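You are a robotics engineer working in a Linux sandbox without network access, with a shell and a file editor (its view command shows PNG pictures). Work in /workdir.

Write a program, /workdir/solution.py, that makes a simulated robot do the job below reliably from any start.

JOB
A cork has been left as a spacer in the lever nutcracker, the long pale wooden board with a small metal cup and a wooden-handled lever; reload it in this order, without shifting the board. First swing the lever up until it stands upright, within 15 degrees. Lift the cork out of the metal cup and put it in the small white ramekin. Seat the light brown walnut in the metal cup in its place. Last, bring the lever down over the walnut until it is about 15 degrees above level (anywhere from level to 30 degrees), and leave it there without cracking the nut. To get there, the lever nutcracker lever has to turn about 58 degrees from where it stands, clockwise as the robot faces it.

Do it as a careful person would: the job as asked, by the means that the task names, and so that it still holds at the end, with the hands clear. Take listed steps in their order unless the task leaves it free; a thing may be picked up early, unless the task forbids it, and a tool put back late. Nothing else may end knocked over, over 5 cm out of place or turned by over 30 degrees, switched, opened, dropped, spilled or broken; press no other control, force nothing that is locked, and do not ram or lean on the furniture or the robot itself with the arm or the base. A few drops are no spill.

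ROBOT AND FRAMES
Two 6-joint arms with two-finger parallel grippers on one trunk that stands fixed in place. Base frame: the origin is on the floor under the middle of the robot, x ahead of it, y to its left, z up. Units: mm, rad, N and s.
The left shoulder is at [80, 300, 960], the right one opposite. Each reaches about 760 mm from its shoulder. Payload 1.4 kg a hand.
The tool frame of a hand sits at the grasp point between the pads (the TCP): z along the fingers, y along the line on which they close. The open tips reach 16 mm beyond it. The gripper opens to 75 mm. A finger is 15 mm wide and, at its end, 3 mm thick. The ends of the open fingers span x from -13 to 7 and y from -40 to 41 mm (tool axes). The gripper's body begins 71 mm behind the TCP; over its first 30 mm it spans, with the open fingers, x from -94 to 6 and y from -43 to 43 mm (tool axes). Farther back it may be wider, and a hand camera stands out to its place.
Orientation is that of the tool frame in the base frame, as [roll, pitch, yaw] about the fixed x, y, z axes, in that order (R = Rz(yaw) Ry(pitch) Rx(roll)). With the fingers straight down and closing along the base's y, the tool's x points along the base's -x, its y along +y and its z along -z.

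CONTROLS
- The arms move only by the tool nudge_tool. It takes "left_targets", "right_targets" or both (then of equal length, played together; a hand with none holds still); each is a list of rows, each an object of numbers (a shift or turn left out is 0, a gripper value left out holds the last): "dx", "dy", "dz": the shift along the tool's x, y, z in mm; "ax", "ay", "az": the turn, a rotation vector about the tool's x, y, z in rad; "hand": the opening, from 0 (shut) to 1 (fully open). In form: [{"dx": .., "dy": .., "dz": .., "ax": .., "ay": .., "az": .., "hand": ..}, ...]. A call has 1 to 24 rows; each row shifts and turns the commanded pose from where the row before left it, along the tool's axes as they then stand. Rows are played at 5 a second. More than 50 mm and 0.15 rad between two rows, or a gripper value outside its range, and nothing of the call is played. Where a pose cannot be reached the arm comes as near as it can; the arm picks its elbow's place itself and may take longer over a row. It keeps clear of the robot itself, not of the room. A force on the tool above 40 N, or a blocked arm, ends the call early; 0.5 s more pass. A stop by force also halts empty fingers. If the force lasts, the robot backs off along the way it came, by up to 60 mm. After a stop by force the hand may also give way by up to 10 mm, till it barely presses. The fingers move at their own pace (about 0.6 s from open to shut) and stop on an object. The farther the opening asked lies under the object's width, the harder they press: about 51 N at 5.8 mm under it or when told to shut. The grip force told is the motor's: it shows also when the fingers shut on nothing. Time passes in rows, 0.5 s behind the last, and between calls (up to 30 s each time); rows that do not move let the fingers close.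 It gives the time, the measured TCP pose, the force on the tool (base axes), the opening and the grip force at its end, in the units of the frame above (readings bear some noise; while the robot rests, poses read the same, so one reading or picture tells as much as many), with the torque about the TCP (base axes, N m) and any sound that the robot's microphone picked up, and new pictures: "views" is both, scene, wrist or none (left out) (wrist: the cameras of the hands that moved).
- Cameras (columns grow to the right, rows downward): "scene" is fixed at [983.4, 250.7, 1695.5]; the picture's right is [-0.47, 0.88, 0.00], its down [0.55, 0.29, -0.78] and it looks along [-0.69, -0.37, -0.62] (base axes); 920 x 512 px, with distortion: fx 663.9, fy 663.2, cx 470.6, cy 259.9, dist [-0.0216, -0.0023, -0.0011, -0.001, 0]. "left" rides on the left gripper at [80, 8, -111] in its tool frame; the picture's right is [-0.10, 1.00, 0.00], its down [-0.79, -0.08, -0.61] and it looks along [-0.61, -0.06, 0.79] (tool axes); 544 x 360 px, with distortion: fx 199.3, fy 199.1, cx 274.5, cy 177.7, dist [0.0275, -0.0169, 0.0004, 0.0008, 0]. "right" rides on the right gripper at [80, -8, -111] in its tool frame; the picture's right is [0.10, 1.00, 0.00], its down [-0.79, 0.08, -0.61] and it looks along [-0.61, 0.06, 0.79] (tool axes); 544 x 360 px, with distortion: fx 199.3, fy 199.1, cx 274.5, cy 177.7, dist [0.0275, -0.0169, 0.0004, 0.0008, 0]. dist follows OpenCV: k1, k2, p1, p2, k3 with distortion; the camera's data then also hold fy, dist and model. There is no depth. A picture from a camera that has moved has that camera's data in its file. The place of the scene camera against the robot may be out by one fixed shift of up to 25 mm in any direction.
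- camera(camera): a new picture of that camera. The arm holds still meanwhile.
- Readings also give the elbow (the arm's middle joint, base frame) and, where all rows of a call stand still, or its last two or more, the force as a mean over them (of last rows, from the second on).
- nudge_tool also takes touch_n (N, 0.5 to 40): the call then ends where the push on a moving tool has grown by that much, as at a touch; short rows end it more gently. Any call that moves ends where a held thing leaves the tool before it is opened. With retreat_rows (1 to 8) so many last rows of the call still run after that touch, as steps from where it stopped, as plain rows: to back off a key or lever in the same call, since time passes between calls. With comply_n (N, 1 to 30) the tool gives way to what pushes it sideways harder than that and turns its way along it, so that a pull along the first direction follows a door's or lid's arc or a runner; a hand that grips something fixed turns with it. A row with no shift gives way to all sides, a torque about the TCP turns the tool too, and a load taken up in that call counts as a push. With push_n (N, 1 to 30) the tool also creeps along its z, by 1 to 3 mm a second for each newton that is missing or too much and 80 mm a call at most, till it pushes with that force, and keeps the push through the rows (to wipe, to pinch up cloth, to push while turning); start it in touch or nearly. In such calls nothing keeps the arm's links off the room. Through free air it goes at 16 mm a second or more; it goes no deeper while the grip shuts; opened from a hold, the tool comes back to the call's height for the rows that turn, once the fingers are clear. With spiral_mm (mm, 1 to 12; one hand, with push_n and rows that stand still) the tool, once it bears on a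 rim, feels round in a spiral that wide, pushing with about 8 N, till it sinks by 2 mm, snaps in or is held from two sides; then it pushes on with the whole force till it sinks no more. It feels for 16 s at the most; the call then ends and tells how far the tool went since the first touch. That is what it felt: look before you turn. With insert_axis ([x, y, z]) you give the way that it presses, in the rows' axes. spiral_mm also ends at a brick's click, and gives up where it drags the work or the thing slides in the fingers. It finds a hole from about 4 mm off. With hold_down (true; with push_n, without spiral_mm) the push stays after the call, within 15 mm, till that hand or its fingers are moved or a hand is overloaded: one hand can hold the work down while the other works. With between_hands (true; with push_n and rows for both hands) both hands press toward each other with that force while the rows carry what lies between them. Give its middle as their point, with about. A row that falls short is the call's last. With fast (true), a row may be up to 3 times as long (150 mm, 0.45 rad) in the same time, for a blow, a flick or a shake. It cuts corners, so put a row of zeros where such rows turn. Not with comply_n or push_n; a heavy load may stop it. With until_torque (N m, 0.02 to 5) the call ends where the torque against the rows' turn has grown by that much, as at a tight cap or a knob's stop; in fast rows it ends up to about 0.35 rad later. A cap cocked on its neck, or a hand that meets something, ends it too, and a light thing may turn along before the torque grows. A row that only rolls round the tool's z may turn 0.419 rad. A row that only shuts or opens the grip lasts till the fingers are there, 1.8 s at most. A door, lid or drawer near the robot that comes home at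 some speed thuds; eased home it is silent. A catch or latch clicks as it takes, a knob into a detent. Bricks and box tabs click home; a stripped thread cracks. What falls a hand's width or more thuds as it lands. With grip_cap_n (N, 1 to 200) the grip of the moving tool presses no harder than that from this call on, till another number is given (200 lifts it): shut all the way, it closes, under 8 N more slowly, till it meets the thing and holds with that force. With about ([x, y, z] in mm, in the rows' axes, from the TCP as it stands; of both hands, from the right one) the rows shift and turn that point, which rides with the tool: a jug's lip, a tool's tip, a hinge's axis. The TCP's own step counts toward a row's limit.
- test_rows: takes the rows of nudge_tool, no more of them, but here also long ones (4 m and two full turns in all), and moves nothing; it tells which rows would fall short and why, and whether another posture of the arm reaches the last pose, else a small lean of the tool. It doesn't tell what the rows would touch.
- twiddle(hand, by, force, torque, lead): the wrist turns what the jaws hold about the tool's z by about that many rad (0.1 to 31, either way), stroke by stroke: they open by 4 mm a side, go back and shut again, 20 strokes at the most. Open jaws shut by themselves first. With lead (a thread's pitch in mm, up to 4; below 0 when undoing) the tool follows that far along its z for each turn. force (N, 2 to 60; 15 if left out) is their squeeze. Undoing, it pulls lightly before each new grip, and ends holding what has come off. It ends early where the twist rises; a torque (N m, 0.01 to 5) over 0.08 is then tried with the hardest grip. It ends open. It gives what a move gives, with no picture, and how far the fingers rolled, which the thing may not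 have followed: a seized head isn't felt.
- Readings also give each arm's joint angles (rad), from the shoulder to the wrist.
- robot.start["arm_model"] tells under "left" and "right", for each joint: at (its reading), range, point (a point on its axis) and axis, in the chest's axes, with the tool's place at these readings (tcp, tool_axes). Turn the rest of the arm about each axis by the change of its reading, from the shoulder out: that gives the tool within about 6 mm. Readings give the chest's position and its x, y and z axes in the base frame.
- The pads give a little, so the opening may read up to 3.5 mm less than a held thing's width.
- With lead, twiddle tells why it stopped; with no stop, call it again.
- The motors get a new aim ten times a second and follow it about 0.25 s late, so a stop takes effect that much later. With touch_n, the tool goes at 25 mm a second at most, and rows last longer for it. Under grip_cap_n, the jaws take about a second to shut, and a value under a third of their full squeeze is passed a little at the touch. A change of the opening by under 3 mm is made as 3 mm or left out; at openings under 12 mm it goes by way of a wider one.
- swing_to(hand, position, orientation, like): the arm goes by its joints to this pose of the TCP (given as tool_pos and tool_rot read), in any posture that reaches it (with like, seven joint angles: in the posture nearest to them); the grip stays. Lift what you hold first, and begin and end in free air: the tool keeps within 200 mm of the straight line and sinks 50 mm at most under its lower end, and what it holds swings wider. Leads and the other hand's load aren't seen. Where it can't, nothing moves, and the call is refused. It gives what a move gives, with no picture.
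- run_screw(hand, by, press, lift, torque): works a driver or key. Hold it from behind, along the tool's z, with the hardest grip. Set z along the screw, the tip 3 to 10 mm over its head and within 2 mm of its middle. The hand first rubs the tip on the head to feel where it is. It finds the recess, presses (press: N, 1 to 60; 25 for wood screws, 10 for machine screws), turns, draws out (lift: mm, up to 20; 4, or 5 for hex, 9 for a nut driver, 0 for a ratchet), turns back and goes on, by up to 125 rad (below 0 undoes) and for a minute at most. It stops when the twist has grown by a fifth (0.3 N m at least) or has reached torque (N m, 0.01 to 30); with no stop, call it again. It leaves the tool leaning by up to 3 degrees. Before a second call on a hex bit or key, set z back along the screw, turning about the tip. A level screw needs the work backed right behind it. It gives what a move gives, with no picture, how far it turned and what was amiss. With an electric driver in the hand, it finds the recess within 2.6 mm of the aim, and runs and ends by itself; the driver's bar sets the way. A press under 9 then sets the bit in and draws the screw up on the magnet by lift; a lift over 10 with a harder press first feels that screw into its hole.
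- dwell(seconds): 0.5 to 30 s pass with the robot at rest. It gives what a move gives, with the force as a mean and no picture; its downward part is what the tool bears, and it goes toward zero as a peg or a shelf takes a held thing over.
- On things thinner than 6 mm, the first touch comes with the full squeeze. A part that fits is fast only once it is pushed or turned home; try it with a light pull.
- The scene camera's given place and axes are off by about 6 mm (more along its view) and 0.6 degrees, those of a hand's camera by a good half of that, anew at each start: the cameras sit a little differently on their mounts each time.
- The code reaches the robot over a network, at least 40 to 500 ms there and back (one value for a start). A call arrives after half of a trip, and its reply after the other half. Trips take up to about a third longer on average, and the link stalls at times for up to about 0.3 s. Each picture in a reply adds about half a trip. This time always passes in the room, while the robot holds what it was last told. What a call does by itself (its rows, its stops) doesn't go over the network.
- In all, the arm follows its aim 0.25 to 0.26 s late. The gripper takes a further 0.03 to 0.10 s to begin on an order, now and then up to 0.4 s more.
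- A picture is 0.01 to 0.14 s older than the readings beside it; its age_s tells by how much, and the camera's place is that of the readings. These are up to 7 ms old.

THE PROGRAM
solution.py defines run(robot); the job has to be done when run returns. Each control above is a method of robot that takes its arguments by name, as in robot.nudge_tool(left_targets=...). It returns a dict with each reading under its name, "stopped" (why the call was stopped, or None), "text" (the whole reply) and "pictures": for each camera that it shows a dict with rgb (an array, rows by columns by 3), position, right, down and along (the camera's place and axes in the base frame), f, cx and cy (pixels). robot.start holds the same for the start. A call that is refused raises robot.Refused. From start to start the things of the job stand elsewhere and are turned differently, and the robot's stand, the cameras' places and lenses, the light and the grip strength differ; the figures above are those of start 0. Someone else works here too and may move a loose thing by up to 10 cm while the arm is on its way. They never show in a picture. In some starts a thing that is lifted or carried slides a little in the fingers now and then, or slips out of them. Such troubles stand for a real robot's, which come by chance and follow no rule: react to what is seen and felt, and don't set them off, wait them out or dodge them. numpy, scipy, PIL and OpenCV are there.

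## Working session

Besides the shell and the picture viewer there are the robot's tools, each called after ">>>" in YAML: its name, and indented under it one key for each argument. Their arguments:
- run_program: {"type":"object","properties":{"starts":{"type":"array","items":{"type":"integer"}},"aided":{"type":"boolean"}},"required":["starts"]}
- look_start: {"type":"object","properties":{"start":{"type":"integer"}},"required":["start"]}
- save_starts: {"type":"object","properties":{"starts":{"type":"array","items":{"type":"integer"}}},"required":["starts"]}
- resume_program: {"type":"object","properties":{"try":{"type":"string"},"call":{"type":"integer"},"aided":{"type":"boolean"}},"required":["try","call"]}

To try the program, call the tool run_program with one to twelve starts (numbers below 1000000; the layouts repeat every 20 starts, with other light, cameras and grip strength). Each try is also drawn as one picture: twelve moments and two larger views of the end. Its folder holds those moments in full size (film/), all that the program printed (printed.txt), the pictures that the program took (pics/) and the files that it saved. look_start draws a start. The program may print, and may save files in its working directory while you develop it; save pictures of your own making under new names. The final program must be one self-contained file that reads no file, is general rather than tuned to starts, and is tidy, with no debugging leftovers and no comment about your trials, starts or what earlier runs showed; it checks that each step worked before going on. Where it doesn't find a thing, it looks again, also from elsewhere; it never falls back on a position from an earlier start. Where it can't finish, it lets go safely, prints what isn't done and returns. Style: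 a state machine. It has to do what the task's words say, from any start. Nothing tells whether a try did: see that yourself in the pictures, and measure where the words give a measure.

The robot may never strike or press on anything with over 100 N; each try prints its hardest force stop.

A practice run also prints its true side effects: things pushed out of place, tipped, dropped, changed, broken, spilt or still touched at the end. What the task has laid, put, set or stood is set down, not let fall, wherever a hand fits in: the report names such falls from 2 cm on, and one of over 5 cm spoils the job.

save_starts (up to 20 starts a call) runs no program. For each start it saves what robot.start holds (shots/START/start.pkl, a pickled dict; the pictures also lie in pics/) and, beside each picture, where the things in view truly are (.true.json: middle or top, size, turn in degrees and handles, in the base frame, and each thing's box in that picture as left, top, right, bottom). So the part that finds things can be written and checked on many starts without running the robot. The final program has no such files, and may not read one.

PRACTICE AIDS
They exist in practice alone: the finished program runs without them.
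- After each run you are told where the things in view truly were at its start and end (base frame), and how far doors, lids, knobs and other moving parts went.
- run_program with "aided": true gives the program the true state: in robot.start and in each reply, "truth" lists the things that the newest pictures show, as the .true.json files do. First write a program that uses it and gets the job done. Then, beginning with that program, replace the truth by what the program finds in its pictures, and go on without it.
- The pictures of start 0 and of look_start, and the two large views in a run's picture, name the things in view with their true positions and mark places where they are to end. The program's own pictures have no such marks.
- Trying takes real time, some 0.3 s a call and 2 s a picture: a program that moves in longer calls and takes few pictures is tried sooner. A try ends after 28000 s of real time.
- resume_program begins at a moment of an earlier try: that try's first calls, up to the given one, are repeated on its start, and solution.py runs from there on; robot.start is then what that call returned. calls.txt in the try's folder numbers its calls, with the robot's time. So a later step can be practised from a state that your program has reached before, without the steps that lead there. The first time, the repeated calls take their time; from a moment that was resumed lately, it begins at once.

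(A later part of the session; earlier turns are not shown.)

>>> resume_program:
  try: "021_start998016"
  call: 152

```text
start 998016: the program ran to its end; ended at 280 s after 3 calls; force stops 0; side effects: none; picture: runs/025_start998016/film.png
truly, at the start (base frame, mm): lever nutcracker lever middle [560.0, 86.0, 1046.0], turned to -30.0 degrees (shut -95.0, open 6.0); bottle cork middle [560.0, -8.0, 955.0], turned 90.0 degrees; ramekin middle [550.0, 307.0, 933.0], turned -15.0 degrees; walnut middle [449.0, -19.0, 924.0], turned 25.0 degrees; nutcracker cup top [560.0, -8.0, 935.0], turned 180.0 degrees; lime middle [520.0, -300.0, 933.0], turned 90.0 degrees; top baking drawer middle [587.0, 450.0, 781.0], slid to 0.0 (shut 0.0, open 430.0); lever nutcracker middle [560.0, 72.0, 945.0], turned 180.0 degrees; bench cloth middle [498.0, 622.0, 911.0], its own corners [[607.0, 529.0, 911.0], [592.0, 726.0, 911.0], [394.0, 712.0, 911.0], [409.0, 515.0, 911.0]], 100% lying open; juice glass middle [690.0, -310.0, 953.0], turned 90.0 degrees; kitchen scale tare button middle [684.0, 395.0, 929.0], slid to -0.0 (shut 0.0, open 2.0); third baking drawer middle [586.0, 450.0, 636.0], slid to 0.0 (shut 0.0, open 430.0); medium mixing bowl middle [552.0, -327.0, 557.0], turned -94.0 degrees; bowl cupboard right door middle [390.0, -499.0, 511.0], turned to 0.0 degrees (shut 0.0, open 95.0); bowl cupboard left door middle [390.0, -101.0, 511.0], turned to 0.0 degrees (shut 0.0, open 95.0)
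truly, at the end (base frame, mm): lever nutcracker lever middle [560.0, -57.0, 1122.0], turned to -94.1 degrees (shut -95.0, open 6.0); ramekin middle [550.0, 307.0, 933.0], turned -15.0 degrees; walnut middle [456.0, -21.0, 924.0], turned 9.0 degrees; nutcracker cup top [560.0, -8.0, 935.0], turned 180.0 degrees; lever nutcracker middle [560.0, 72.0, 945.0], turned 180.0 degrees; lime middle [520.0, -300.0, 933.0], turned 90.0 degrees; half orange middle [810.0, -30.0, 935.0], turned 90.0 degrees; juice glass middle [690.0, -310.0, 953.0], turned 90.0 degrees; small plastic board middle [850.0, -30.0, 913.0], turned 90.0 degrees; coffee mill drawer middle [778.0, 230.0, 950.0], turned -90.0 degrees; hand coffee mill crank middle [801.0, 160.0, 1108.0], turned to -0.0 degrees (shut 0.0, open 360.0); bowl cupboard left door middle [390.0, -101.0, 511.0], turned to 0.0 degrees (shut 0.0, open 95.0); hand coffee mill middle [800.0, 230.0, 995.0], turned -90.0 degrees; half orange middle [895.0, -30.0, 935.0], turned 90.0 degrees
truly, parts that move: lever nutcracker lever turns from -95 (shut) to 6 (open) degrees: -30 at the start, -94.1 to -30 on the way, -94.1 at the end; top baking drawer slides from 0 (shut) to 430 (open) mm: 0 at the start, 0 to 0 on the way, 0 at the end; kitchen scale tare button slides from 0 (shut) to 2 (open) mm: -0 at the start, -0 to -0 on the way, -0 at the end; third baking drawer slides from 0 (shut) to 430 (open) mm: 0 at the start, 0 to 0 on the way, 0 at the end; bowl cupboard right door turns from 0 (shut) to 95 (open) degrees: 0 at the start, 0 to 0 on the way, 0 at the end; bowl cupboard left door turns from 0 (shut) to 95 (open) degrees: 0 at the start, 0 to 0 on the way, 0 at the end; hand coffee mill crank turns from 0 (shut) to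 360 (open) degrees: -0 at the start, -0 to -0 on the way, -0 at the end
{'t': 277.8, 'left_tool_pos': [449.4, -22.1, 936.4], 'left_tool_rot': [3.133, 0.402, 2.587], 'left_width': 52.9, 'left_grasp_force': 0.1, 'left_contact_force': [-4.3, 3.0, -2.1], 'stopped': None}
{'t': 279.7, 'left_tool_pos': [449.4, -22.1, 936.4], 'left_width': 52.9, 'left_grasp_force': 0.1, 'left_contact_force': [-3.5, 3.5, -2.3], 'stopped': None}
```

>>> resume_program:
  try: "021_start998016"
  call: 119

```text
start 998016: the program ran to its end; ended at 221 s after 3 calls; force stops 0; side effects: none; picture: runs/026_start998016/film.png
truly, at the start (base frame, mm): lever nutcracker lever middle [560.0, 86.0, 1046.0], turned to -30.0 degrees (shut -95.0, open 6.0); bottle cork middle [560.0, -8.0, 955.0], turned 90.0 degrees; ramekin middle [550.0, 307.0, 933.0], turned -15.0 degrees; walnut middle [449.0, -19.0, 924.0], turned 25.0 degrees; nutcracker cup top [560.0, -8.0, 935.0], turned 180.0 degrees; lime middle [520.0, -300.0, 933.0], turned 90.0 degrees; top baking drawer middle [587.0, 450.0, 781.0], slid to 0.0 (shut 0.0, open 430.0); lever nutcracker middle [560.0, 72.0, 945.0], turned 180.0 degrees; bench cloth middle [498.0, 622.0, 911.0], its own corners [[607.0, 529.0, 911.0], [592.0, 726.0, 911.0], [394.0, 712.0, 911.0], [409.0, 515.0, 911.0]], 100% lying open; juice glass middle [690.0, -310.0, 953.0], turned 90.0 degrees; kitchen scale tare button middle [684.0, 395.0, 929.0], slid to -0.0 (shut 0.0, open 2.0); third baking drawer middle [586.0, 450.0, 636.0], slid to 0.0 (shut 0.0, open 430.0); medium mixing bowl middle [552.0, -327.0, 557.0], turned -94.0 degrees; bowl cupboard right door middle [390.0, -499.0, 511.0], turned to 0.0 degrees (shut 0.0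, open 95.0); bowl cupboard left door middle [390.0, -101.0, 511.0], turned to 0.0 degrees (shut 0.0, open 95.0)
truly, at the end (base frame, mm): lever nutcracker lever middle [560.0, -57.0, 1122.0], turned to -94.1 degrees (shut -95.0, open 6.0); ramekin middle [550.0, 307.0, 933.0], turned -15.0 degrees; walnut middle [449.0, -19.0, 924.0], turned 25.0 degrees; nutcracker cup top [560.0, -8.0, 935.0], turned 180.0 degrees; lever nutcracker middle [560.0, 72.0, 945.0], turned 180.0 degrees; lime middle [520.0, -300.0, 933.0], turned 90.0 degrees; half orange middle [810.0, -30.0, 935.0], turned 90.0 degrees; juice glass middle [690.0, -310.0, 953.0], turned 90.0 degrees; small plastic board middle [850.0, -30.0, 913.0], turned 90.0 degrees; coffee mill drawer middle [778.0, 230.0, 950.0], turned -90.0 degrees; hand coffee mill crank middle [801.0, 160.0, 1108.0], turned to -0.0 degrees (shut 0.0, open 360.0); hand coffee mill middle [800.0, 230.0, 995.0], turned -90.0 degrees
truly, parts that move: lever nutcracker lever turns from -95 (shut) to 6 (open) degrees: -30 at the start, -94.1 to -29.4 on the way, -94.1 at the end; top baking drawer slides from 0 (shut) to 430 (open) mm: 0 at the start, 0 to 0 on the way, 0 at the end; kitchen scale tare button slides from 0 (shut) to 2 (open) mm: -0 at the start, -0 to -0 on the way, -0 at the end; third baking drawer slides from 0 (shut) to 430 (open) mm: 0 at the start, 0 to 0 on the way, 0 at the end; bowl cupboard right door turns from 0 (shut) to 95 (open) degrees: 0 at the start, 0 to 0 on the way, 0 at the end; bowl cupboard left door turns from 0 (shut) to 95 (open) degrees: 0 at the start, 0 to 0 on the way, 0 at the end; hand coffee mill crank turns from 0 (shut) to 360 (open) degrees: -0 at the start, -0 to -0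 on the way, -0 at the end
{'t': 218.8, 'left_tool_pos': [444.1, -18.9, 956.6], 'left_tool_rot': [3.133, 0.4, 2.407], 'left_width': 52.7, 'left_grasp_force': 0.1, 'left_contact_force': [4.5, -4.6, 1.3], 'stopped': None}
{'t': 220.7, 'left_tool_pos': [444.0, -19.0, 956.5], 'left_width': 52.7, 'left_grasp_force': 0.1, 'left_contact_force': [3.6, -2.7, 0.3], 'stopped': None}
```

>>> resume_program:
  try: "021_start998016"
  call: 123

```text
start 998016: the program ran to its end; ended at 229 s after 3 calls; force stops 0; side effects: walnut is still touched; picture: runs/027_start998016/film.png
truly, at the start (base frame, mm): lever nutcracker lever middle [560.0, 86.0, 1046.0], turned to -30.0 degrees (shut -95.0, open 6.0); bottle cork middle [560.0, -8.0, 955.0], turned 90.0 degrees; ramekin middle [550.0, 307.0, 933.0], turned -15.0 degrees; walnut middle [449.0, -19.0, 924.0], turned 25.0 degrees; nutcracker cup top [560.0, -8.0, 935.0], turned 180.0 degrees; lime middle [520.0, -300.0, 933.0], turned 90.0 degrees; top baking drawer middle [587.0, 450.0, 781.0], slid to 0.0 (shut 0.0, open 430.0); lever nutcracker middle [560.0, 72.0, 945.0], turned 180.0 degrees; bench cloth middle [498.0, 622.0, 911.0], its own corners [[607.0, 529.0, 911.0], [592.0, 726.0, 911.0], [394.0, 712.0, 911.0], [409.0, 515.0, 911.0]], 100% lying open; juice glass middle [690.0, -310.0, 953.0], turned 90.0 degrees; kitchen scale tare button middle [684.0, 395.0, 929.0], slid to -0.0 (shut 0.0, open 2.0); third baking drawer middle [586.0, 450.0, 636.0], slid to 0.0 (shut 0.0, open 430.0); medium mixing bowl middle [552.0, -327.0, 557.0], turned -94.0 degrees; bowl cupboard right door middle [390.0, -499.0, 511.0], turned to 0.0 degrees (shut 0.0, open 95.0); bowl cupboard left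 door middle [390.0, -101.0, 511.0], turned to 0.0 degrees (shut 0.0, open 95.0)
truly, at the end (base frame, mm): lever nutcracker lever middle [560.0, -57.0, 1122.0], turned to -94.1 degrees (shut -95.0, open 6.0); bottle cork middle [563.0, 309.0, 934.0], turned 170.0 degrees; ramekin middle [550.0, 307.0, 933.0], turned -15.0 degrees; walnut middle [456.0, -23.0, 924.0], turned 12.0 degrees; nutcracker cup top [560.0, -8.0, 935.0], turned 180.0 degrees; lever nutcracker middle [560.0, 72.0, 945.0], turned 180.0 degrees; lime middle [520.0, -300.0, 933.0], turned 90.0 degrees; half orange middle [810.0, -30.0, 935.0], turned 90.0 degrees; juice glass middle [690.0, -310.0, 953.0], turned 90.0 degrees; small plastic board middle [850.0, -30.0, 913.0], turned 90.0 degrees; coffee mill drawer middle [778.0, 230.0, 950.0], turned -90.0 degrees; hand coffee mill crank middle [801.0, 160.0, 1108.0], turned to -0.0 degrees (shut 0.0, open 360.0); hand coffee mill middle [800.0, 230.0, 995.0], turned -90.0 degrees
truly, parts that move: lever nutcracker lever turns from -95 (shut) to 6 (open) degrees: -30 at the start, -94.1 to -30 on the way, -94.1 at the end; top baking drawer slides from 0 (shut) to 430 (open) mm: 0 at the start, 0 to 0 on the way, 0 at the end; kitchen scale tare button slides from 0 (shut) to 2 (open) mm: -0 at the start, -0 to -0 on the way, -0 at the end; third baking drawer slides from 0 (shut) to 430 (open) mm: 0 at the start, 0 to 0 on the way, 0 at the end; bowl cupboard right door turns from 0 (shut) to 95 (open) degrees: 0 at the start, 0 to 0 on the way, 0 at the end; bowl cupboard left door turns from 0 (shut) to 95 (open) degrees: 0 at the start, 0 to 0 on the way, 0 at the end; hand coffee mill crank turns from 0 (shut) to 360 (open) degrees: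 -0 at the start, -0 to -0 on the way, -0 at the end
{'t': 227.0, 'left_tool_pos': [441.0, -18.1, 954.0], 'left_tool_rot': [3.141, 0.421, 2.412], 'left_width': 0.4, 'left_grasp_force': 0.0, 'left_contact_force': [-0.2, -0.6, 0.4], 'stopped': 'stopped in row 3 (left hand): the held thing left the tool; the commanded pose is now the measured one'}
{'t': 228.9, 'left_tool_pos': [441.1, -18.1, 953.9], 'left_width': 0.4, 'left_grasp_force': 0.3, 'left_contact_force': [-0.5, 0.7, 0.0], 'stopped': None}
```

>>> resume_program:
  try: "021_start998016"
  call: 122

```text
start 998016: the program ran to its end; ended at 225 s after 3 calls; force stops 0; side effects: none; picture: runs/028_start998016/film.png
truly, at the start (base frame, mm): lever nutcracker lever middle [560.0, 86.0, 1046.0], turned to -30.0 degrees (shut -95.0, open 6.0); bottle cork middle [560.0, -8.0, 955.0], turned 90.0 degrees; ramekin middle [550.0, 307.0, 933.0], turned -15.0 degrees; walnut middle [449.0, -19.0, 924.0], turned 25.0 degrees; nutcracker cup top [560.0, -8.0, 935.0], turned 180.0 degrees; lime middle [520.0, -300.0, 933.0], turned 90.0 degrees; top baking drawer middle [587.0, 450.0, 781.0], slid to 0.0 (shut 0.0, open 430.0); lever nutcracker middle [560.0, 72.0, 945.0], turned 180.0 degrees; bench cloth middle [498.0, 622.0, 911.0], its own corners [[607.0, 529.0, 911.0], [592.0, 726.0, 911.0], [394.0, 712.0, 911.0], [409.0, 515.0, 911.0]], 100% lying open; juice glass middle [690.0, -310.0, 953.0], turned 90.0 degrees; kitchen scale tare button middle [684.0, 395.0, 929.0], slid to -0.0 (shut 0.0, open 2.0); third baking drawer middle [586.0, 450.0, 636.0], slid to 0.0 (shut 0.0, open 430.0); medium mixing bowl middle [552.0, -327.0, 557.0], turned -94.0 degrees; bowl cupboard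 right door middle [390.0, -499.0, 511.0], turned to 0.0 degrees (shut 0.0, open 95.0); bowl cupboard left door middle [390.0, -101.0, 511.0], turned to 0.0 degrees (shut 0.0, open 95.0)
truly, at the end (base frame, mm): lever nutcracker lever middle [560.0, -57.0, 1122.0], turned to -94.1 degrees (shut -95.0, open 6.0); ramekin middle [550.0, 307.0, 933.0], turned -15.0 degrees; walnut middle [449.0, -19.0, 924.0], turned 25.0 degrees; nutcracker cup top [560.0, -8.0, 935.0], turned 180.0 degrees; lever nutcracker middle [560.0, 72.0, 945.0], turned 180.0 degrees; lime middle [520.0, -300.0, 933.0], turned 90.0 degrees; half orange middle [810.0, -30.0, 935.0], turned 90.0 degrees; juice glass middle [690.0, -310.0, 953.0], turned 90.0 degrees; small plastic board middle [850.0, -30.0, 913.0], turned 90.0 degrees; coffee mill drawer middle [778.0, 230.0, 950.0], turned -90.0 degrees; hand coffee mill crank middle [801.0, 160.0, 1108.0], turned to -0.0 degrees (shut 0.0, open 360.0); bowl cupboard left door middle [390.0, -101.0, 511.0], turned to 0.0 degrees (shut 0.0, open 95.0); hand coffee mill middle [800.0, 230.0, 995.0], turned -90.0 degrees
truly, parts that move: lever nutcracker lever turns from -95 (shut) to 6 (open) degrees: -30 at the start, -94.1 to -30 on the way, -94.1 at the end; top baking drawer slides from 0 (shut) to 430 (open) mm: 0 at the start, 0 to 0 on the way, 0 at the end; kitchen scale tare button slides from 0 (shut) to 2 (open) mm: -0 at the start, -0 to -0 on the way, -0 at the end; third baking drawer slides from 0 (shut) to 430 (open) mm: 0 at the start, 0 to 0 on the way, 0 at the end; bowl cupboard right door turns from 0 (shut) to 95 (open) degrees: 0 at the start, 0 to 0 on the way, 0 at the end; bowl cupboard left door turns from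 0 (shut) to 95 (open) degrees: 0 at the start, 0 to 0 on the way, 0 at the end; hand coffee mill crank turns from 0 (shut) to 360 (open) degrees: -0 at the start, -0 to -0 on the way, -0 at the end
{'t': 223.3, 'left_tool_pos': [443.1, -17.7, 936.4], 'left_tool_rot': [3.134, 0.395, 2.409], 'left_width': 52.7, 'left_grasp_force': 0.1, 'left_contact_force': [9.6, -8.8, 2.1], 'stopped': None}
{'t': 225.2, 'left_tool_pos': [443.2, -18.1, 938.7], 'left_width': 52.7, 'left_grasp_force': 0.1, 'left_contact_force': [4.9, -3.9, 1.1], 'stopped': None}
```

```bash
cd /workdir && python -c "
import cv2,numpy as np,glob
fs=[sorted(glob.glob('runs/%s_start998016/pics/*left.png'%n))[-1] for n in ('026','028','027')]
print(fs)
cv2.imwrite('v/z.png',np.hstack([cv2.resize(cv2.imread(x)[60:300,170:380],None,fx=2.5,fy=2.5,interpolation=cv2.INTER_CUBIC) for x in fs]))
"; cat runs/021_start998016/pics/133_left.json; cat runs/021_start998016/pics/140_left.json;  cat runs/021_start998016/pics/172_left.json
```

```text
['runs/026_start998016/pics/149_left.png', 'runs/028_start998016/pics/153_left.png', 'runs/027_start998016/pics/154_left.png']
{"position": [337.8, 83.1, 1062.4], "right": [0.7248, 0.6866, 0.0583], "down": [0.2965, -0.3873, 0.873], "along": [0.622, -0.6153, -0.4843], "f": 199.3, "cx": 274.5, "cy": 177.7, "fy": 199.1, "dist": [0.0275, -0.0169, 0.0004, 0.0008, 0], "model": "radial", "age_s": 0.03}{"position": [348.7, 73.7, 1039.6], "right": [0.7301, 0.6814, 0.0499], "down": [0.3086, -0.394, 0.8657], "along": [0.6096, -0.6167, -0.498], "f": 199.3, "cx": 274.5, "cy": 177.7, "fy": 199.1, "dist": [0.0275, -0.0169, 0.0004, 0.0008, 0], "model": "radial", "age_s": 0.039}{"position": [339.7, 52.8, 1034.9], "right": [0.5979, 0.7999, 0.0502], "down": [0.3728, -0.3329, 0.8661], "along": [0.7096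, -0.4992, -0.4973], "f": 199.3, "cx": 274.5, "cy": 177.7, "fy": 199.1, "dist": [0.0275, -0.0169, 0.0004, 0.0008, 0], "model": "radial", "age_s": 0.04}
```

View /workdir/v/z.png

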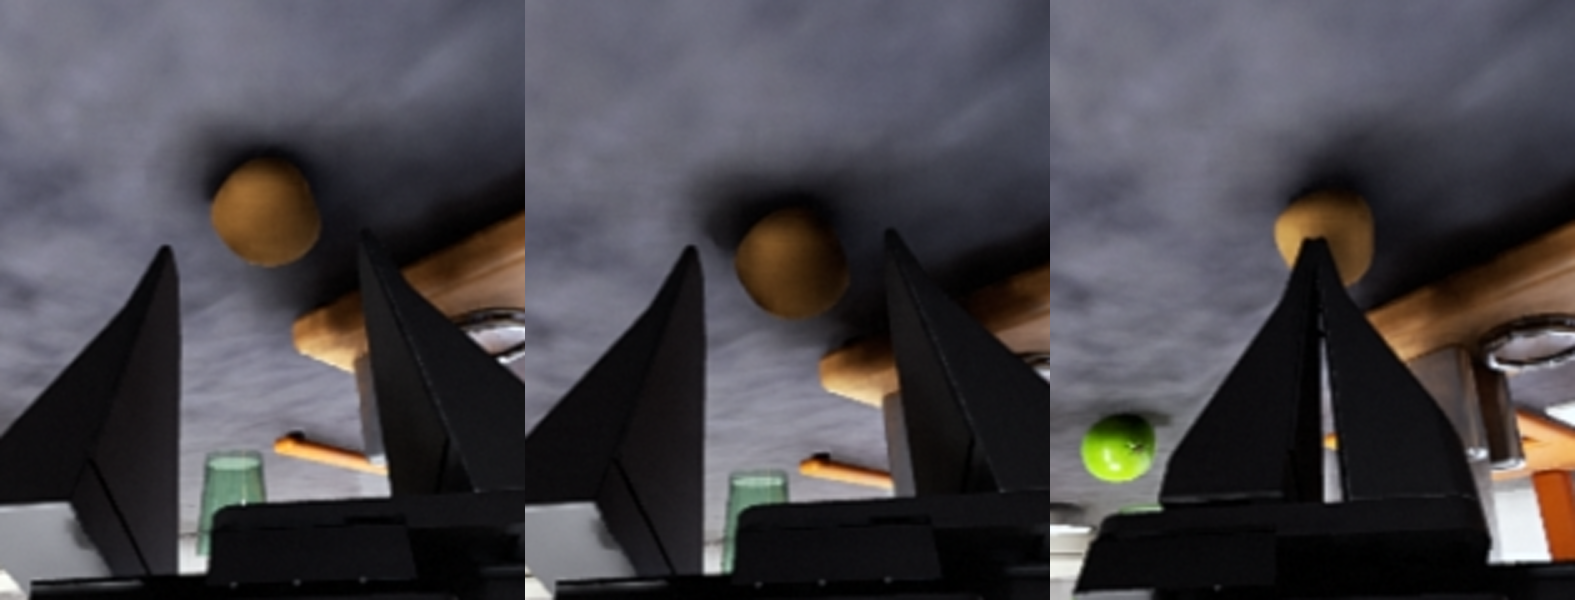

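```bash
cd /workdir && cp final_v1.py solution.py && cat src/d_plan.py
```

```text
# ---------------------------------------------------------------- planning

def clearance(world, arm, joints, opening, ignore=None, angles=None, tips_down=False):
    """The least gap between the arm and the world, less an allowance that grows away from the fingertips.

    With tips_down the fingertips may come down to a surface.
    """
    middles, radii = arm.balls(joints, opening)
    standing, flat = world.gaps(middles, ignore, angles)
    from_tips = length(middles - arm.tool_at(joints)[..., None, :3, 3])
    if tips_down:
        flat = flat + np.where(from_tips < 45, 20, 0)
    return (np.minimum(standing, flat) - radii - 0.03 * np.minimum(from_tips, 250)).min(-1)


def gap_between(arm, joints, opening, other, other_joints, other_opening):
    """The least gap between each of one arm's postures and all given postures of the other."""
    middles, radii = arm.balls(np.atleast_2d(joints), opening)
    others, other_radii = other.balls(np.atleast_2d(other_joints), other_opening)
    other_radii = np.tile(other_radii, len(others))
    return np.array([((cdist(one, others.reshape(-1, 3)) - other_radii).min(1) - radii).min() for one in middles])


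def find_route(world, arm, other, goal):
    """Joint waypoints to a goal that keep the arm and its load clear of the world and the other arm."""
    ends = np.array([arm.joints, goal])

    def gaps(joints):
        least = np.minimum(clearance(world, arm, joints, arm.opening),
                           gap_between(arm, joints, arm.opening, other, other.joints, other.opening) - 35)
        if arm.load:
            least = np.minimum(least, np.minimum(*world.gaps((arm.tool_at(joints) @ arm.load.place)[:, :3, 3])) - 22)
        return least

    def distances(first, second):
        a, b = (arm.balls(joints, 0)[0][:, ::10] for joints in (first, second))
        return length(a[:, None] - b).mean(-1)

    def is_clear(a, b):
        joints = np.linspace(a, b, int(np.abs(b - a).max() / 0.05) + 3)
        return np.all(gaps(joints) >= np.minimum((end_gaps + 0.1 * distances(joints, ends)).min(1), 28))

    end_gaps = gaps(ends) - 3
    if is_clear(*ends):
        return ends[1:]
    random = np.random.default_rng(0)
    vias = ends[0] + np.clip(random.uniform(-0.2, 1.2, (400, 1)), 0, 1) * (ends[1] - ends[0])
    boldness = random.uniform(0.1, 1, (400, 1))
    vias = arm.solve(shifted(arm.tool_at(vias + boldness * random.normal(0, 0.2, (400, 6))),
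                             boldness * random.normal([-40, 0, 90], 90, (400, 3))))
    # A load stays over the counter.
    nearest = min(*arm.tool_at(ends)[:, 0, 3] - 15, world.cup[0] - 130) if arm.load else 250
    vias = vias[(arm.room(vias) > 0) & (arm.tool_at(vias)[:, 0, 3] > nearest)]
    nodes = np.vstack([ends, vias[gaps(vias) > 28] if len(vias) else vias])
    costs = distances(nodes, nodes) + 20 * (1 - np.eye(len(nodes)))
    totals = costs[0][:, None] + costs + costs[1]
    linked = functools.cache(lambda a, b: a == b or is_clear(nodes[a], nodes[b]))
    for a, b in zip(*np.unravel_index(np.argsort(totals, None), totals.shape)):
        if linked.cache_info().currsize > 900:
            break
        if linked(0, a) and linked(b, 1) and linked(a, b):
            return nodes[[a, b, 1]]
    raise Setback(f"there is no clear way for the {arm.side} arm")


def plan_viewpoint(world, arm, target, elevation):
    """A tool pose from which the hand's camera sees a target from nearby, about so many degrees from above."""
    choices = attitudes(range(-90, 91, 15), range(5, 61, 5))
    sights = choices @ arm.mount[:3, :3] @ unit(Z - 0.48 * Y)
    poses = pose_of(choices, target - 250 * sights - choices @ arm.mount[:3, 3])
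    joints = arm.solve(poses)
    usable = (arm.room(joints) > 0.03) & (clearance(world, arm, joints, arm.opening) > 35)
    if not usable.any():
        return None
    costs = np.abs(np.degrees(np.arcsin(-sights[:, 2])) - elevation) + 8 * np.abs(joints[:, 4:]).sum(1)
    return poses[usable][costs[usable].argmin()]


ATTITUDES = np.vstack([attitudes(range(-120, 121, 10), range(-2, 63, 4)),
                       attitudes(range(50, 121, 10), range(-10, 20, 5), (-20, -30))])
# How far, in degrees, a held thing is tipped between any two of these attitudes.
TIPPING = np.degrees(np.arccos(np.clip(ATTITUDES[:, 2] @ ATTITUDES[:, 2].T, -1, 1)))
# Where the pads pinch a loose thing, in the tool's frame.
PINCH = np.array([-2.0, 0.0, 7.0])
# The merit that is lost by setting a thing on the counter for the other hand.
RELAY_COST = 7.0


def stands(part, rotation):
    return part is CORK and abs(rotation[2, 2]) > 0.7


def stations(world, pose):
    """Tool poses on the way down to a grasp, last first: at it, over it, near it and far from it."""
    rise = 48 if world.site(pose[..., :3, 3].reshape(-1, 3)[0])[0] == "ramekin" else 18
    back = pose[..., :3, 2] * [1, 1, 0]
    return np.stack([shifted(pose, up * Z - away * back)
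                     for up, away in ((0, 0), (rise, 0), (rise + 14, 40), (rise + 36, 85))], -3)


def grasp_poses(world, part, pose, putting):
    """For each attitude, the tool's pose on a thing. In the ramekin it is put beyond the middle."""
    site, surface = world.site(pose[:3, 3])
    height = 34 if stands(part, pose) else 20 if site == "ramekin" else max(part.extent(X), 13.5)
    pinch = np.array([*pose[:2, 3], surface + height])
    if putting and site == "ramekin":
        pinch = pinch + 12 * ATTITUDES[:, :, 2] * [1, 1, 0]
    return pose_of(ATTITUDES, pinch - ATTITUDES @ PINCH)


def finger_gap(world, part, pose, putting):
    """How far the fingers open beside a thing; there is little room at the cup and in the ramekin."""
    narrow = world.site(pose[:3, 3])[0] in ("cup", "ramekin")
    return 2 * part.extent(X) + (8 if putting else 11) + (0 if narrow else 10)


def rate_grasps(world, arm, part, pose, putting):
    """For each attitude, the merit of taking or leaving a thing so: mostly the room that the hand has.

    Attitudes like those that have failed more than once count for less.
    """
    joints = arm.solve(stations(world, grasp_poses(world, part, pose, putting)))
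    room = arm.room(joints).min(1)
    askew = np.abs(ATTITUDES[:, :, 1] @ pose[:3, 2]) * (part is CORK and (stands(part, pose) or not putting))
    usable = (room > 0.02) & (askew < (0.2 if stands(part, pose) else 0.75))
    merits = np.full(len(ATTITUDES), -np.inf)
    if usable.any():
        gaps = clearance(world, arm, joints[usable], finger_gap(world, part, pose, putting), part, tips_down=True)
        gap = (gaps - [0, 0, 3, 12]).min(1)
        camera_height = ATTITUDES[usable, 2] @ [80, 0, -111]
        merits[usable] = (np.minimum(gap, 12) + 0.15 * np.minimum(gap, 30) - 15 * np.maximum(0.2 - room[usable], 0)
                          - 0.02 * np.maximum(80 - camera_height, 0) - np.abs(joints[usable, 0, 4:]).sum(1) / 2
                          - 15 * askew[usable])
    failures = sum(np.exp(-(length(turn_vector(failed.T @ ATTITUDES)) / 0.35) ** 2) for failed in arm.failed_attitudes)
    return merits - 4 * np.clip(failures - 1, 0, 3)


def goal_pose(world, part, rotation):
    """Where a thing is to end."""
    return world.resting(part, rotation, world.things[RAMEKIN].pose[:3, 3] if part is CORK else world.cup)


def after_carrying(part, merits, cost):
    """The merits of putting a thing down, in a row for each attitude in which it may have been taken."""
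    return merits - (cost if part is CORK else 0.01) * TIPPING


def plan_pick(world, arms, part):
    """The arm and the attitude for taking a thing, with an eye on where it has to go."""
    pose = world.things[part].pose
    goal = goal_pose(world, part, pose[:3, :3])
    picks = np.array([rate_grasps(world, arm, part, pose, False) for arm in arms])
    puts = np.array([after_carrying(part, rate_grasps(world, arm, part, goal, True), 0.4).max(1) for arm in arms])
    merits = np.maximum(np.minimum(picks, puts), np.minimum(picks, puts.max()) - RELAY_COST) + 0.2 * picks
    TRACE("pick", part.name, picks.max(1), puts.max(1), merits.max(1))
    if merits.max() < -15:
        raise Setback(f"no hand can bring the {part.name} to its place")
    side, choice = np.unravel_index(merits.argmax(), merits.shape)
    return arms[side], choice, picks[side, choice]


def free_spots(world, part, arms):
    """Bare places on the counter or the board, those first that the arms reach best."""
    front = min([body.pose[0, 3] - 15 for body in world.things.values()] + [world.cup[0] - 100])
    spots = squares([front - 10, -400], [world.cup[0] + 10, 400], 20) + (world.counter + 15) * Z
    beside_board = BOARD.distance(to_inner(world.cracker.pose, spots)) > 40
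    spots = spots[beside_board & (world.gaps(spots, part)[0] > 50)]
    stretch = np.max([length((spots - arm.base)[:, :2]) for arm in arms], 0)
    costs = np.maximum(stretch, 520) + 0.3 * length(spots - arms[0].pose[:3, 3])
    return spots[np.argsort(costs)][:24:2]


def plan_parking(world, arms, part, rotation, taken):
    """A pose on the counter for the first arm's load, from which the last arm can take it, and the attitude."""
    options = []
    for spot in free_spots(world, part, arms):
        pose = world.resting(part, rotation, spot)
        puts = after_carrying(part, rate_grasps(world, arms[0], part, pose, True), 1.2)[taken]
        worse, better = sorted([puts.max(), rate_grasps(world, arms[-1], part, pose, False).max()])
        options.append((0.7 * worse + 0.3 * better, pose, puts.argmax()))
        TRACE("spot", spot, puts.max(), options[-1][0])
        if options[-1][0] > 8:
            break
    merit, pose, choice = max(options, key=lambda option: option[0], default=(-np.inf, None, None))
    if merit < -12:
        raise Setback(f"there is no free place for the {part.name}")
    return pose, choice


def plan_put(world, arm, other, part, rotation, taken, pick_merit):
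    """Where and in which attitude to leave a load: at its goal, or on the counter for the other hand."""
    goal = goal_pose(world, part, rotation)
    own = after_carrying(part, rate_grasps(world, arm, part, goal, True), 0.4)[taken]
    relayed = min(pick_merit, rate_grasps(world, other, part, goal, True).max()) - RELAY_COST
    TRACE("put", own.max(), relayed)
    if own.max() > max(relayed - 2, -15):
        return goal, own.argmax()
    return plan_parking(world, [arm, other], part, rotation, taken)


HANDLE_OPENING = 52.0
HANDLE_STANDOFF = placed(0, 0, -65)
HOLDING_FORCE = 25.0
PRESSING_TIP = np.array([4.0, 0.0, 16.0])


def lever_command(world, arm, grip, angle, force):
    """The joint command for a hand on the handle that pushes the lever upward (below 0: downward).

    A downward push also bears toward the hinge, so that the board's hinge end stays on the counter.
    """
    frame = world.cracker.pose @ lever_frame(angle)
    push = frame[:3, :3] @ (force * Z + 1.1 * min(force, 0) * np.sin(angle) ** 2 * Y)
    return arm.pressing(frame @ grip, push, to_outer(frame, 230 * Y))


def plan_lever_grip(world, arm, target):
    """The hand's pose in the lever's frame that leaves the joints the most room over the whole swing."""
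    force = 10 * np.sign(target - world.angle)
    options = []
    for slant, dip in np.radians(grid(range(-5, 46, 10), (0, 10, 20))):
        axes = turn(dip * Y) @ turn(slant * Z) @ np.column_stack([-Y, -Z, X])
        grip = pose_of(axes, 190 * Y + 10 * axes[:, 2])
        ends = world.cracker.pose @ lever_frame([world.angle, target]) @ grip
        joints = [*arm.solve(ends), *arm.solve(ends @ HANDLE_STANDOFF)]
        gap = clearance(world, arm, np.array(joints), HANDLE_OPENING, angles=[]).min()
        joints += [lever_command(world, arm, grip, angle, force) for angle in np.linspace(world.angle, target, 5)]
        room = arm.room(np.array(joints)).min()
        options.append((min(room, 0.12) + min(gap, 15) / 100 - 0.1 * (abs(slant - np.radians(25)) + dip), grip))
        TRACE2(np.degrees([slant, dip]), room, gap, options[-1][0])
    return max(options, key=lambda option: option[0])[1]


def plan_hold(world, arm, other, grip, lowest):
    """A pose for pressing shut fingers on the board's free end, clear of the lever and the hand on it."""
    angles = lowest + np.radians([0, 12, 24, 40])
    grips = world.cracker.pose @ lever_frame(angles) @ grip
    sweep = other.solve(np.vstack([grips, grips[:1] @ HANDLE_STANDOFF]))
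    choices = attitudes(range(-90, 61, 15), range(-10, 61, 10), range(-50, 1, 10))
    spots = to_outer(world.cracker.pose, np.array([[0, 242, 0], [-20, 242, 0], [-10, 225, 0]]) + BOARD_TOP * Z)
    poses = np.concatenate([pose_of(choices, spot - choices @ PRESSING_TIP) for spot in spots])
    joints = arm.solve(np.stack([poses, shifted(poses, 50 * Z)], 1))
    room = arm.room(joints).min(1)
    usable = [spare > 0.05 and arm.room(arm.pressing(pose, -HOLDING_FORCE * Z, to_outer(pose, PRESSING_TIP))) > 0.03
              for pose, spare in zip(poses, room)]
    poses, joints, room = poses[usable], joints[usable], room[usable]
    if not len(poses):
        raise Setback(f"the {arm.side} hand cannot reach the board")
    middles, radii = arm.balls(joints, 0)
    gaps = np.array([(world.gaps(middles, angles=angles)[0] - radii).min((1, 2)),
                     clearance(world, arm, joints[:, 0], 0, angles=[], tips_down=True) + 12,
                     gap_between(arm, joints[:, 0], 0, other, sweep, HANDLE_OPENING) - 20])
    merits = (-5 * np.log(np.exp(-gaps / 5).sum(0)) + 15 * np.minimum(room, 0.2)
              - 15 * poses[:, 2, 2] - np.abs(joints[:, 0, 5]))
    TRACE("hold", gaps[:, merits.argmax()], joints[merits.argmax(), 0])
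    return poses[merits.argmax()]
```

```bash
cd /workdir && cat src/c2_find.py
```

```text
def search(view, part, poses, span, reach):
    """Slide a part over a level square around each pose; gives (score, pose) pairs, the best first."""
    steps = np.linspace(-span / 2, span / 2, int(span / reach) + 1)
    offsets = grid(steps, steps) @ [X, Y]
    found = []
    for pose in poses:
        solid = replace(part, pose=pose @ part.pose)
        if np.isfinite(view.colours(solid.pose[:3, 3] + offsets)).any():
            points, normals = solid.outline(view.eye, 28)
            scores = contrast(view, part.finish, points + offsets[:, None], normals, reach)
            found.append((scores.max(), shifted(pose, offsets[scores.argmax()])))
    return sorted(found, key=lambda pair: -pair[0])


def likeness(view, body, part, others):
    """How clearly a part of a body shows in a picture (up to 1), and how many outline points tell that."""
    for _, solid, points, normals in open_outlines(view, [body], others):
        if solid.name == part.name:
            reach = 1.8 * length(points - view.eye)[:, None] / view.focal[0] + 0.5
            return contrast(view, part.finish, points, normals, reach), len(points)
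    return 0.0, 0


def evidence(views, body, part, others):
    """The likeness over several pictures; it counts for less where little of the outline is in sight."""
    scores, counts = np.transpose([likeness(view, body, part, others) for view in views])
    weights = counts * (0.3 + np.maximum(scores, 0))
    return scores @ weights / (weights.sum() + 6)


def is_brown(colours, least_saturation):
    red, green, blue = np.moveaxis(colours, -1, 0)
    hue = (green - blue) / np.maximum(red - blue, 1)
    return (saturation(colours) > least_saturation) & (saturation(colours) < 0.74) & (hue > 0.3) & (hue < 0.85)


def brownness(view, body, least_saturation, others):
    """The share of what is to be seen of a body that is brown; what lies in deep shade counts for little."""
    solid = body.solids()[0]
    middle = solid.pose[:3, 3]
    points = middle + np.multiply.outer([0.25, 0.5, 0.75], solid.outline(view.eye, 24)[0] - middle)
    rays = points + np.arange(6, 120, 3)[:, None, None, None] * unit(view.eye - points)
    colours = view.colours(points)
    seen = np.isfinite(colours[..., 0])
    for cover in (part for other in others for part in other.solids()):
        seen &= cover.distance(rays).min(0) > 1
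    weights = seen * np.where(is_dark(colours), 0.2, 1)
    return (weights * is_brown(colours, least_saturation)).sum() / max(weights.sum(), 12)


# ---------------------------------------------------------------- what stands on the counter

LEVER_PLAY = (0, 0, 0, 0.025, 0, 0)


class World:
    """What is known of the nutcracker, the loose things of the job and the clutter around them."""

    def __init__(self, place):
        self.cracker = Body([BOARD, *FITTINGS], place)
        self.lever = Body([BAR, HANDLE], lever_frame(0.0), self.cracker)
        self.things = {}
        self.clutter = []
        self.strictness = 1.0

    @property
    def counter(self):
        return self.cracker.pose[2, 3]

    @property
    def cup(self):
        return to_outer(self.cracker.pose, CUP_FLOOR)

    @property
    def angle(self):
        return turn_vector(self.lever.place[:3, :3])[0]

    def bodies(self):
        return [self.cracker, self.lever, *self.things.values()]

    def site(self, point, part=None):
        """What lies under a point, or under a thing that is there, and the height of its surface."""
        if part is RAMEKIN:
            return "counter", self.counter
        if length((point - self.cup)[:2]) < 13:
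            return "cup", self.cup[2]
        if RAMEKIN in self.things and length((point - self.things[RAMEKIN].pose[:3, 3])[:2]) < RAMEKIN.radius:
            return "ramekin", self.counter + RAMEKIN_FLOOR
        if BOARD.distance(to_inner(self.cracker.pose, point) * [1, 1, 0] + BOARD.pose[2, 3] * Z) < 0:
            return "board", self.counter + BOARD_TOP
        return "counter", self.counter

    def site_of(self, part):
        return self.site(self.things[part].pose[:3, 3])[0] if part in self.things else None

    def resting(self, part, rotation, point):
        """The pose of a thing that rests, turned so, on the surface under a point."""
        return pose_of(rotation, [*point[:2], self.site(point, part)[1] + part.extent(rotation[2])])

    def gaps(self, points, ignore=None, angles=None):
        """Distances of points from what stands up from the counter, and from the surfaces."""
        local = to_inner(self.cracker.pose, points)
        flat = np.minimum(local[..., 2], BOARD.distance(local))
        standing = [160 - local[..., 0]] + [part.distance(local) for part in FITTINGS[:2]]
        for angle in [self.angle] if angles is None else angles:
            standing += [part.distance(to_inner(lever_frame(angle), local)) for part in (BAR, HANDLE)]
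        for part, thing in self.things.items():
            if part is not ignore:
                inner = to_inner(thing.pose, points)
                hollow = part.radius + 1 - RAMEKIN_WALL - length(inner[..., :2]) if part is RAMEKIN else -np.inf
                standing.append(np.maximum(part.distance(inner), hollow))
        return np.min(standing + [part.distance(points) for part in self.clutter], 0), flat


def sliding_play(body):
    """The play of a thing that may slide and turn on its surface."""
    upward = np.abs(body.pose[2, :3])
    return np.r_[10 - 9.3 * upward, 0.02 + 0.25 * upward]


def align(views, world, coarsest):
    """Fit everything that is known to several pictures at once."""
    plays = {view.carrier: view.play for view in views}
    plays.update({world.cracker: (30, 30, 3, 0, 0, 0.15), world.lever: LEVER_PLAY})
    plays.update({thing: sliding_play(thing) for thing in world.things.values()})
    fit(views, world.bodies(), plays, coarsest)


def fit_board(views, place):
    """A world with the board near a place, or None, and those views whose poses it has corrected."""
    world = World(place)
    read_places = [view.carrier.place for view in views]
    plays = {view.carrier: view.play for view in views}
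    fit(views, [world.cracker], {**plays, world.cracker: (40, 40, 3, 0, 0, 0.2)}, 18)
    fitting = [view for view in views
               if not isinstance(view, HandView) or evidence([view], world.cracker, BOARD, []) > 0.6]
    if fitting == views:
        return world, views
    for view, read_place in zip(views, read_places):
        view.carrier.place = read_place
    return fit_board(fitting, place) if len(fitting) > len(views) / 2 else (None, [])


def find_nutcracker(views):
    """A new world with the nutcracker in it, or None, and the views that show it."""
    poses = [pose_of(turn(yaw * Z), [x, y, USUAL_COUNTER_HEIGHT]) @ placed(0, -BOARD.pose[1, 3], 0)
             for x, y in grid(range(420, 781, 120), range(-300, 301, 120)) for yaw in np.radians(range(-32, 33, 8))]
    guesses = sorted((pair for view in views for pair in search(view, BOARD, poses, 120, 10)[:1]),
                     key=lambda pair: -pair[0])
    for _, place in guesses:
        world, fitting = fit_board(views, place)
        if world:
            levers = [Body([BAR, HANDLE], lever_frame(angle), world.cracker) for angle in np.radians(range(-6, 98))]
            world.lever = max(levers, key=lambda lever: sum(
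                contrast(view, solid.finish, *solid.outline(view.eye, 28), 4) for view in fitting
                for solid in lever.solids()))
            align(fitting, world, 3)
            if evidence(fitting, world.lever, HANDLE, [world.cracker]) > 0.35:
                return world, fitting
    return None, []


def squares(low, high, span):
    """The middles of squares that cover a level rectangle."""
    return grid(*(np.arange(a + span / 2, b + span / 2, span) for a, b in zip(low, high))) @ [X, Y]


# The least evidence of a thing: on the counter, against the board's like colour, and where it is expected.
NEEDED_EVIDENCE = {RAMEKIN: (0.55, 0.55, 0.38), WALNUT: (0.68, 0.44, 0.32), CORK: (0.62, 0.52, 0.4)}
# The least saturation of a thing's brown, and the least share of it that is so.
NEEDED_BROWN = {WALNUT: (0.3, 0.72), CORK: (0.15, 0.5)}
# How far behind the cup the free counter ends.
FREE_DEPTH = 105.0


def best_match(views, world, part, poses, span, expected=False):
    """The body that best shows a loose thing in the squares around some poses, or None."""
    others = [body for body in world.bodies() if part not in body.parts]

    def can_rest(pose):
        rested = world.resting(part, pose[:3, :3], pose[:3, 3])[:3, 3]
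        if part is not RAMEKIN and rested[0] > world.cup[0] + FREE_DEPTH:
            return False
        room = min(world.gaps(rested, part))
        return abs(rested[2] - pose[2, 3]) < 8 and room > 0.75 * min(part.extent(X), part.extent(Z))

    def has_colour(view, body):
        if part not in NEEDED_BROWN:
            return True
        least_saturation, share = NEEDED_BROWN[part]
        TRACE2("brown", brownness(view, body, least_saturation, others))
        return brownness(view, body, least_saturation, others) > share * (0.7 if expected else 1)

    on_counter, on_board, if_expected = world.strictness * np.array(NEEDED_EVIDENCE[part])
    best, best_score = None, 0.0
    for view in views:
        guesses = (pose for _, pose in search(view, part, poses, span, 4.5 if part is RAMEKIN else 3) if can_rest(pose))
        for pose in itertools.islice(guesses, 3):
            rough, fitted = (Body([part], world.resting(part, pose[:3, :3], pose[:3, 3])) for _ in range(2))
            fit(views, [fitted], {fitted: sliding_play(fitted)}, 2.5, others)
            score, body = max((evidence(views, fitted, part, others), fitted),
                              (evidence(views, rough, part, others) - 0.03, rough), key=lambda pair: pair[0])
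            site = world.site(body.pose[:3, 3], part)[0]
            needed = if_expected if expected else on_counter if site == "counter" else on_board
            TRACE2(part.name, world.site(body.pose[:3, 3])[0], body.pose[:3, 3], score)
            if score > max(best_score, needed) and can_rest(body.pose) and has_colour(view, body):
                best, best_score = body, score
        if best_score > NEEDED_EVIDENCE[part][0] + 0.18:
            break
    TRACE("match", part.name, best and best.pose[:3, 3], best_score)
    return best


def find_thing(views, world, part, expected=None, radius=np.inf):
    """Look for a loose thing at the pose where it is expected, then on the counter and the board around."""
    found = expected is not None and best_match(views, world, part, [expected], 18, expected=True)
    if found:
        return found
    spots = squares([300, -540], [world.cup[0] + FREE_DEPTH, 540], 60) + world.counter * Z
    if part is not RAMEKIN:
        spots = np.vstack([spots, to_outer(world.cracker.pose, squares([-60, -30], [60, 265], 60) + BOARD_TOP * Z)])
    if expected is not None:
        spots = spots[length(spots - expected[:3, 3]) < radius]
    rotations = [np.eye(3)]
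    if part is CORK:
        rotations += [turn(heading * Z) @ turn(np.pi / 2 * Y) for heading in np.radians(range(0, 180, 30))]
    poses = [pose_of(rotation, spot + part.extent(rotation[2]) * Z) for spot in spots for rotation in rotations]
    return best_match(views, world, part, poses, 60)


def cork_in_ramekin(views, world):
    """The cork as a body in the ramekin, if a picture shows its brown inside the rim; else None."""
    ramekin = world.things[RAMEKIN].pose[:3, 3]
    disc = grid(range(-34, 35, 2), range(-34, 35, 2)) @ [X, Y]
    mouth = ramekin + RAMEKIN.extent(Z) * Z + disc[length(disc) < 34]
    for view in views:
        rays = mouth + np.arange(0, 400, 10)[:, None, None] * unit(view.eye - mouth)
        in_sight = HANDLE.distance(to_inner(world.lever.pose, rays)).min(0) > 12
        share = np.mean(in_sight & is_brown(view.colours(mouth), 0.26))
        TRACE("mouth", unit(view.eye - ramekin)[2], length(view.eye - ramekin), share * 100)
        if share > 0.015:
            return Body([CORK], world.resting(CORK, np.eye(3), ramekin))
    return None


def find_clutter(views, world):
    """Balls around colourful things that two pictures show at the same place, and that are not of the job."""
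    step = 4
    xs, ys = np.arange(300, world.cup[0] + 90, step), np.arange(-620, 620, step)
    plane = (grid(xs, ys) @ [X, Y] + (world.counter + 20) * Z).reshape(len(xs), len(ys), 3)
    saturations = np.array([saturation(view.colours(plane)) for view in views])
    colourful = (saturations > 0.4).sum(0) >= np.maximum(0.6 * np.isfinite(saturations).sum(0), 2)
    colourful &= np.minimum(*world.gaps(plane)) > 12
    blobs = cv2.morphologyEx(colourful.astype(np.uint8), cv2.MORPH_OPEN, np.ones((6, 6), np.uint8))
    count, labels = cv2.connectedComponents(blobs)
    areas = [plane[labels == label] for label in range(1, count)]
    return [ball("clutter", "", placed(*area.mean(0)), min(step * np.sqrt(len(area) / np.pi) + 3, 45))
            for area in areas]


# How far a load may have slid and turned in the fingers, and how far a hand may be from its reckoned pose.
LOAD_PLAY = (1.5, 0.7, 4, 0.01, 0.15, 0)
HAND_PLAY = np.array([3.2, 3.2, 3.2, 0.013, 0.013, 0.013])


def locate_hand(view, world, load, watched):
    """Correct the pose of a view's hand and of its load by all that is in sight. Tells whether that fits."""
    landmarks = [world.cracker, world.lever]
    landmarks += [body for part, body in world.things.items() if part not in (CORK, watched)]
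    plays = {view.carrier: view.arm.doubt() * HAND_PLAY, world.lever: LEVER_PLAY}
    if load:
        load.parent, plays[load] = view.carrier, LOAD_PLAY
        landmarks.append(load)
    places = {body: body.place for body in plays}
    for coarsest in (5 * view.arm.doubt(), 16):
        fit([view], landmarks, plays, coarsest, world.bodies())
        score, count = likeness(view, world.cracker, BOARD, landmarks + world.bodies())
        TRACE("board", view.arm.side, score, count, view.carrier.place[:3, 3] - places[view.carrier][:3, 3], np.degrees(turn_vector(places[view.carrier][:3, :3].T @ view.carrier.place[:3, :3])), "lever", np.degrees(world.angle))
        if watched is not HANDLE:
            world.lever.place = places[world.lever]
        if count < 30 or score > 0.55:
            return True
        for body, place in places.items():
            body.place = place
    return False


def locate_thing(view, world, part):
    """Find a loose thing anew in a close view, also if it was moved. Tells whether it was found."""
    expected = world.things[part].pose
    thing = find_thing([view], world, part, expected, 150)
    if not thing:
        return False
    world.things[part] = thing
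    shift, sight = (thing.pose - expected)[:3, 3], unit((expected[:3, 3] - view.eye) * [1, 1, 0])
    if part is RAMEKIN or (part is WALNUT and evidence([view], thing, part, world.bodies()) > 0.75):
        fit([view], [world.cracker, thing], {view.carrier: 0.4 * HAND_PLAY, thing: sliding_play(thing)}, 2.5,
            world.bodies())
    elif length(shift) < 22:
        # A mottled or glaring outline tells the bearing well, but not the distance.
        thing.place = shifted(thing.place, -0.9 * (shift @ sight) * sight)
    return True


def held_body(arm, part, pose):
    """A thing as the fingers have closed on it, in the tool's frame.

    Its y lies along the closing line. Its z is the cork's axis, or else lies across the camera's line of sight.
    """
    place = np.linalg.inv(arm.pose) @ pose
    axis = place[:3, 2] if part is CORK else np.cross(Y, place[:3, 3] - arm.mount[:3, 3])
    axis = unit(axis * [1, 0, 1])
    return Body([part], pose_of(np.column_stack([np.cross(Y, axis), Y, axis]), place[:3, 3] * [1, 0, 1]))


def lying_like(axis):
    """The rotation of a cork that lies with its axis under the given one."""
    return turn(np.arctan2(axis[1], axis[0]) * Z) @ turn(np.pi / 2 * Y)
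```

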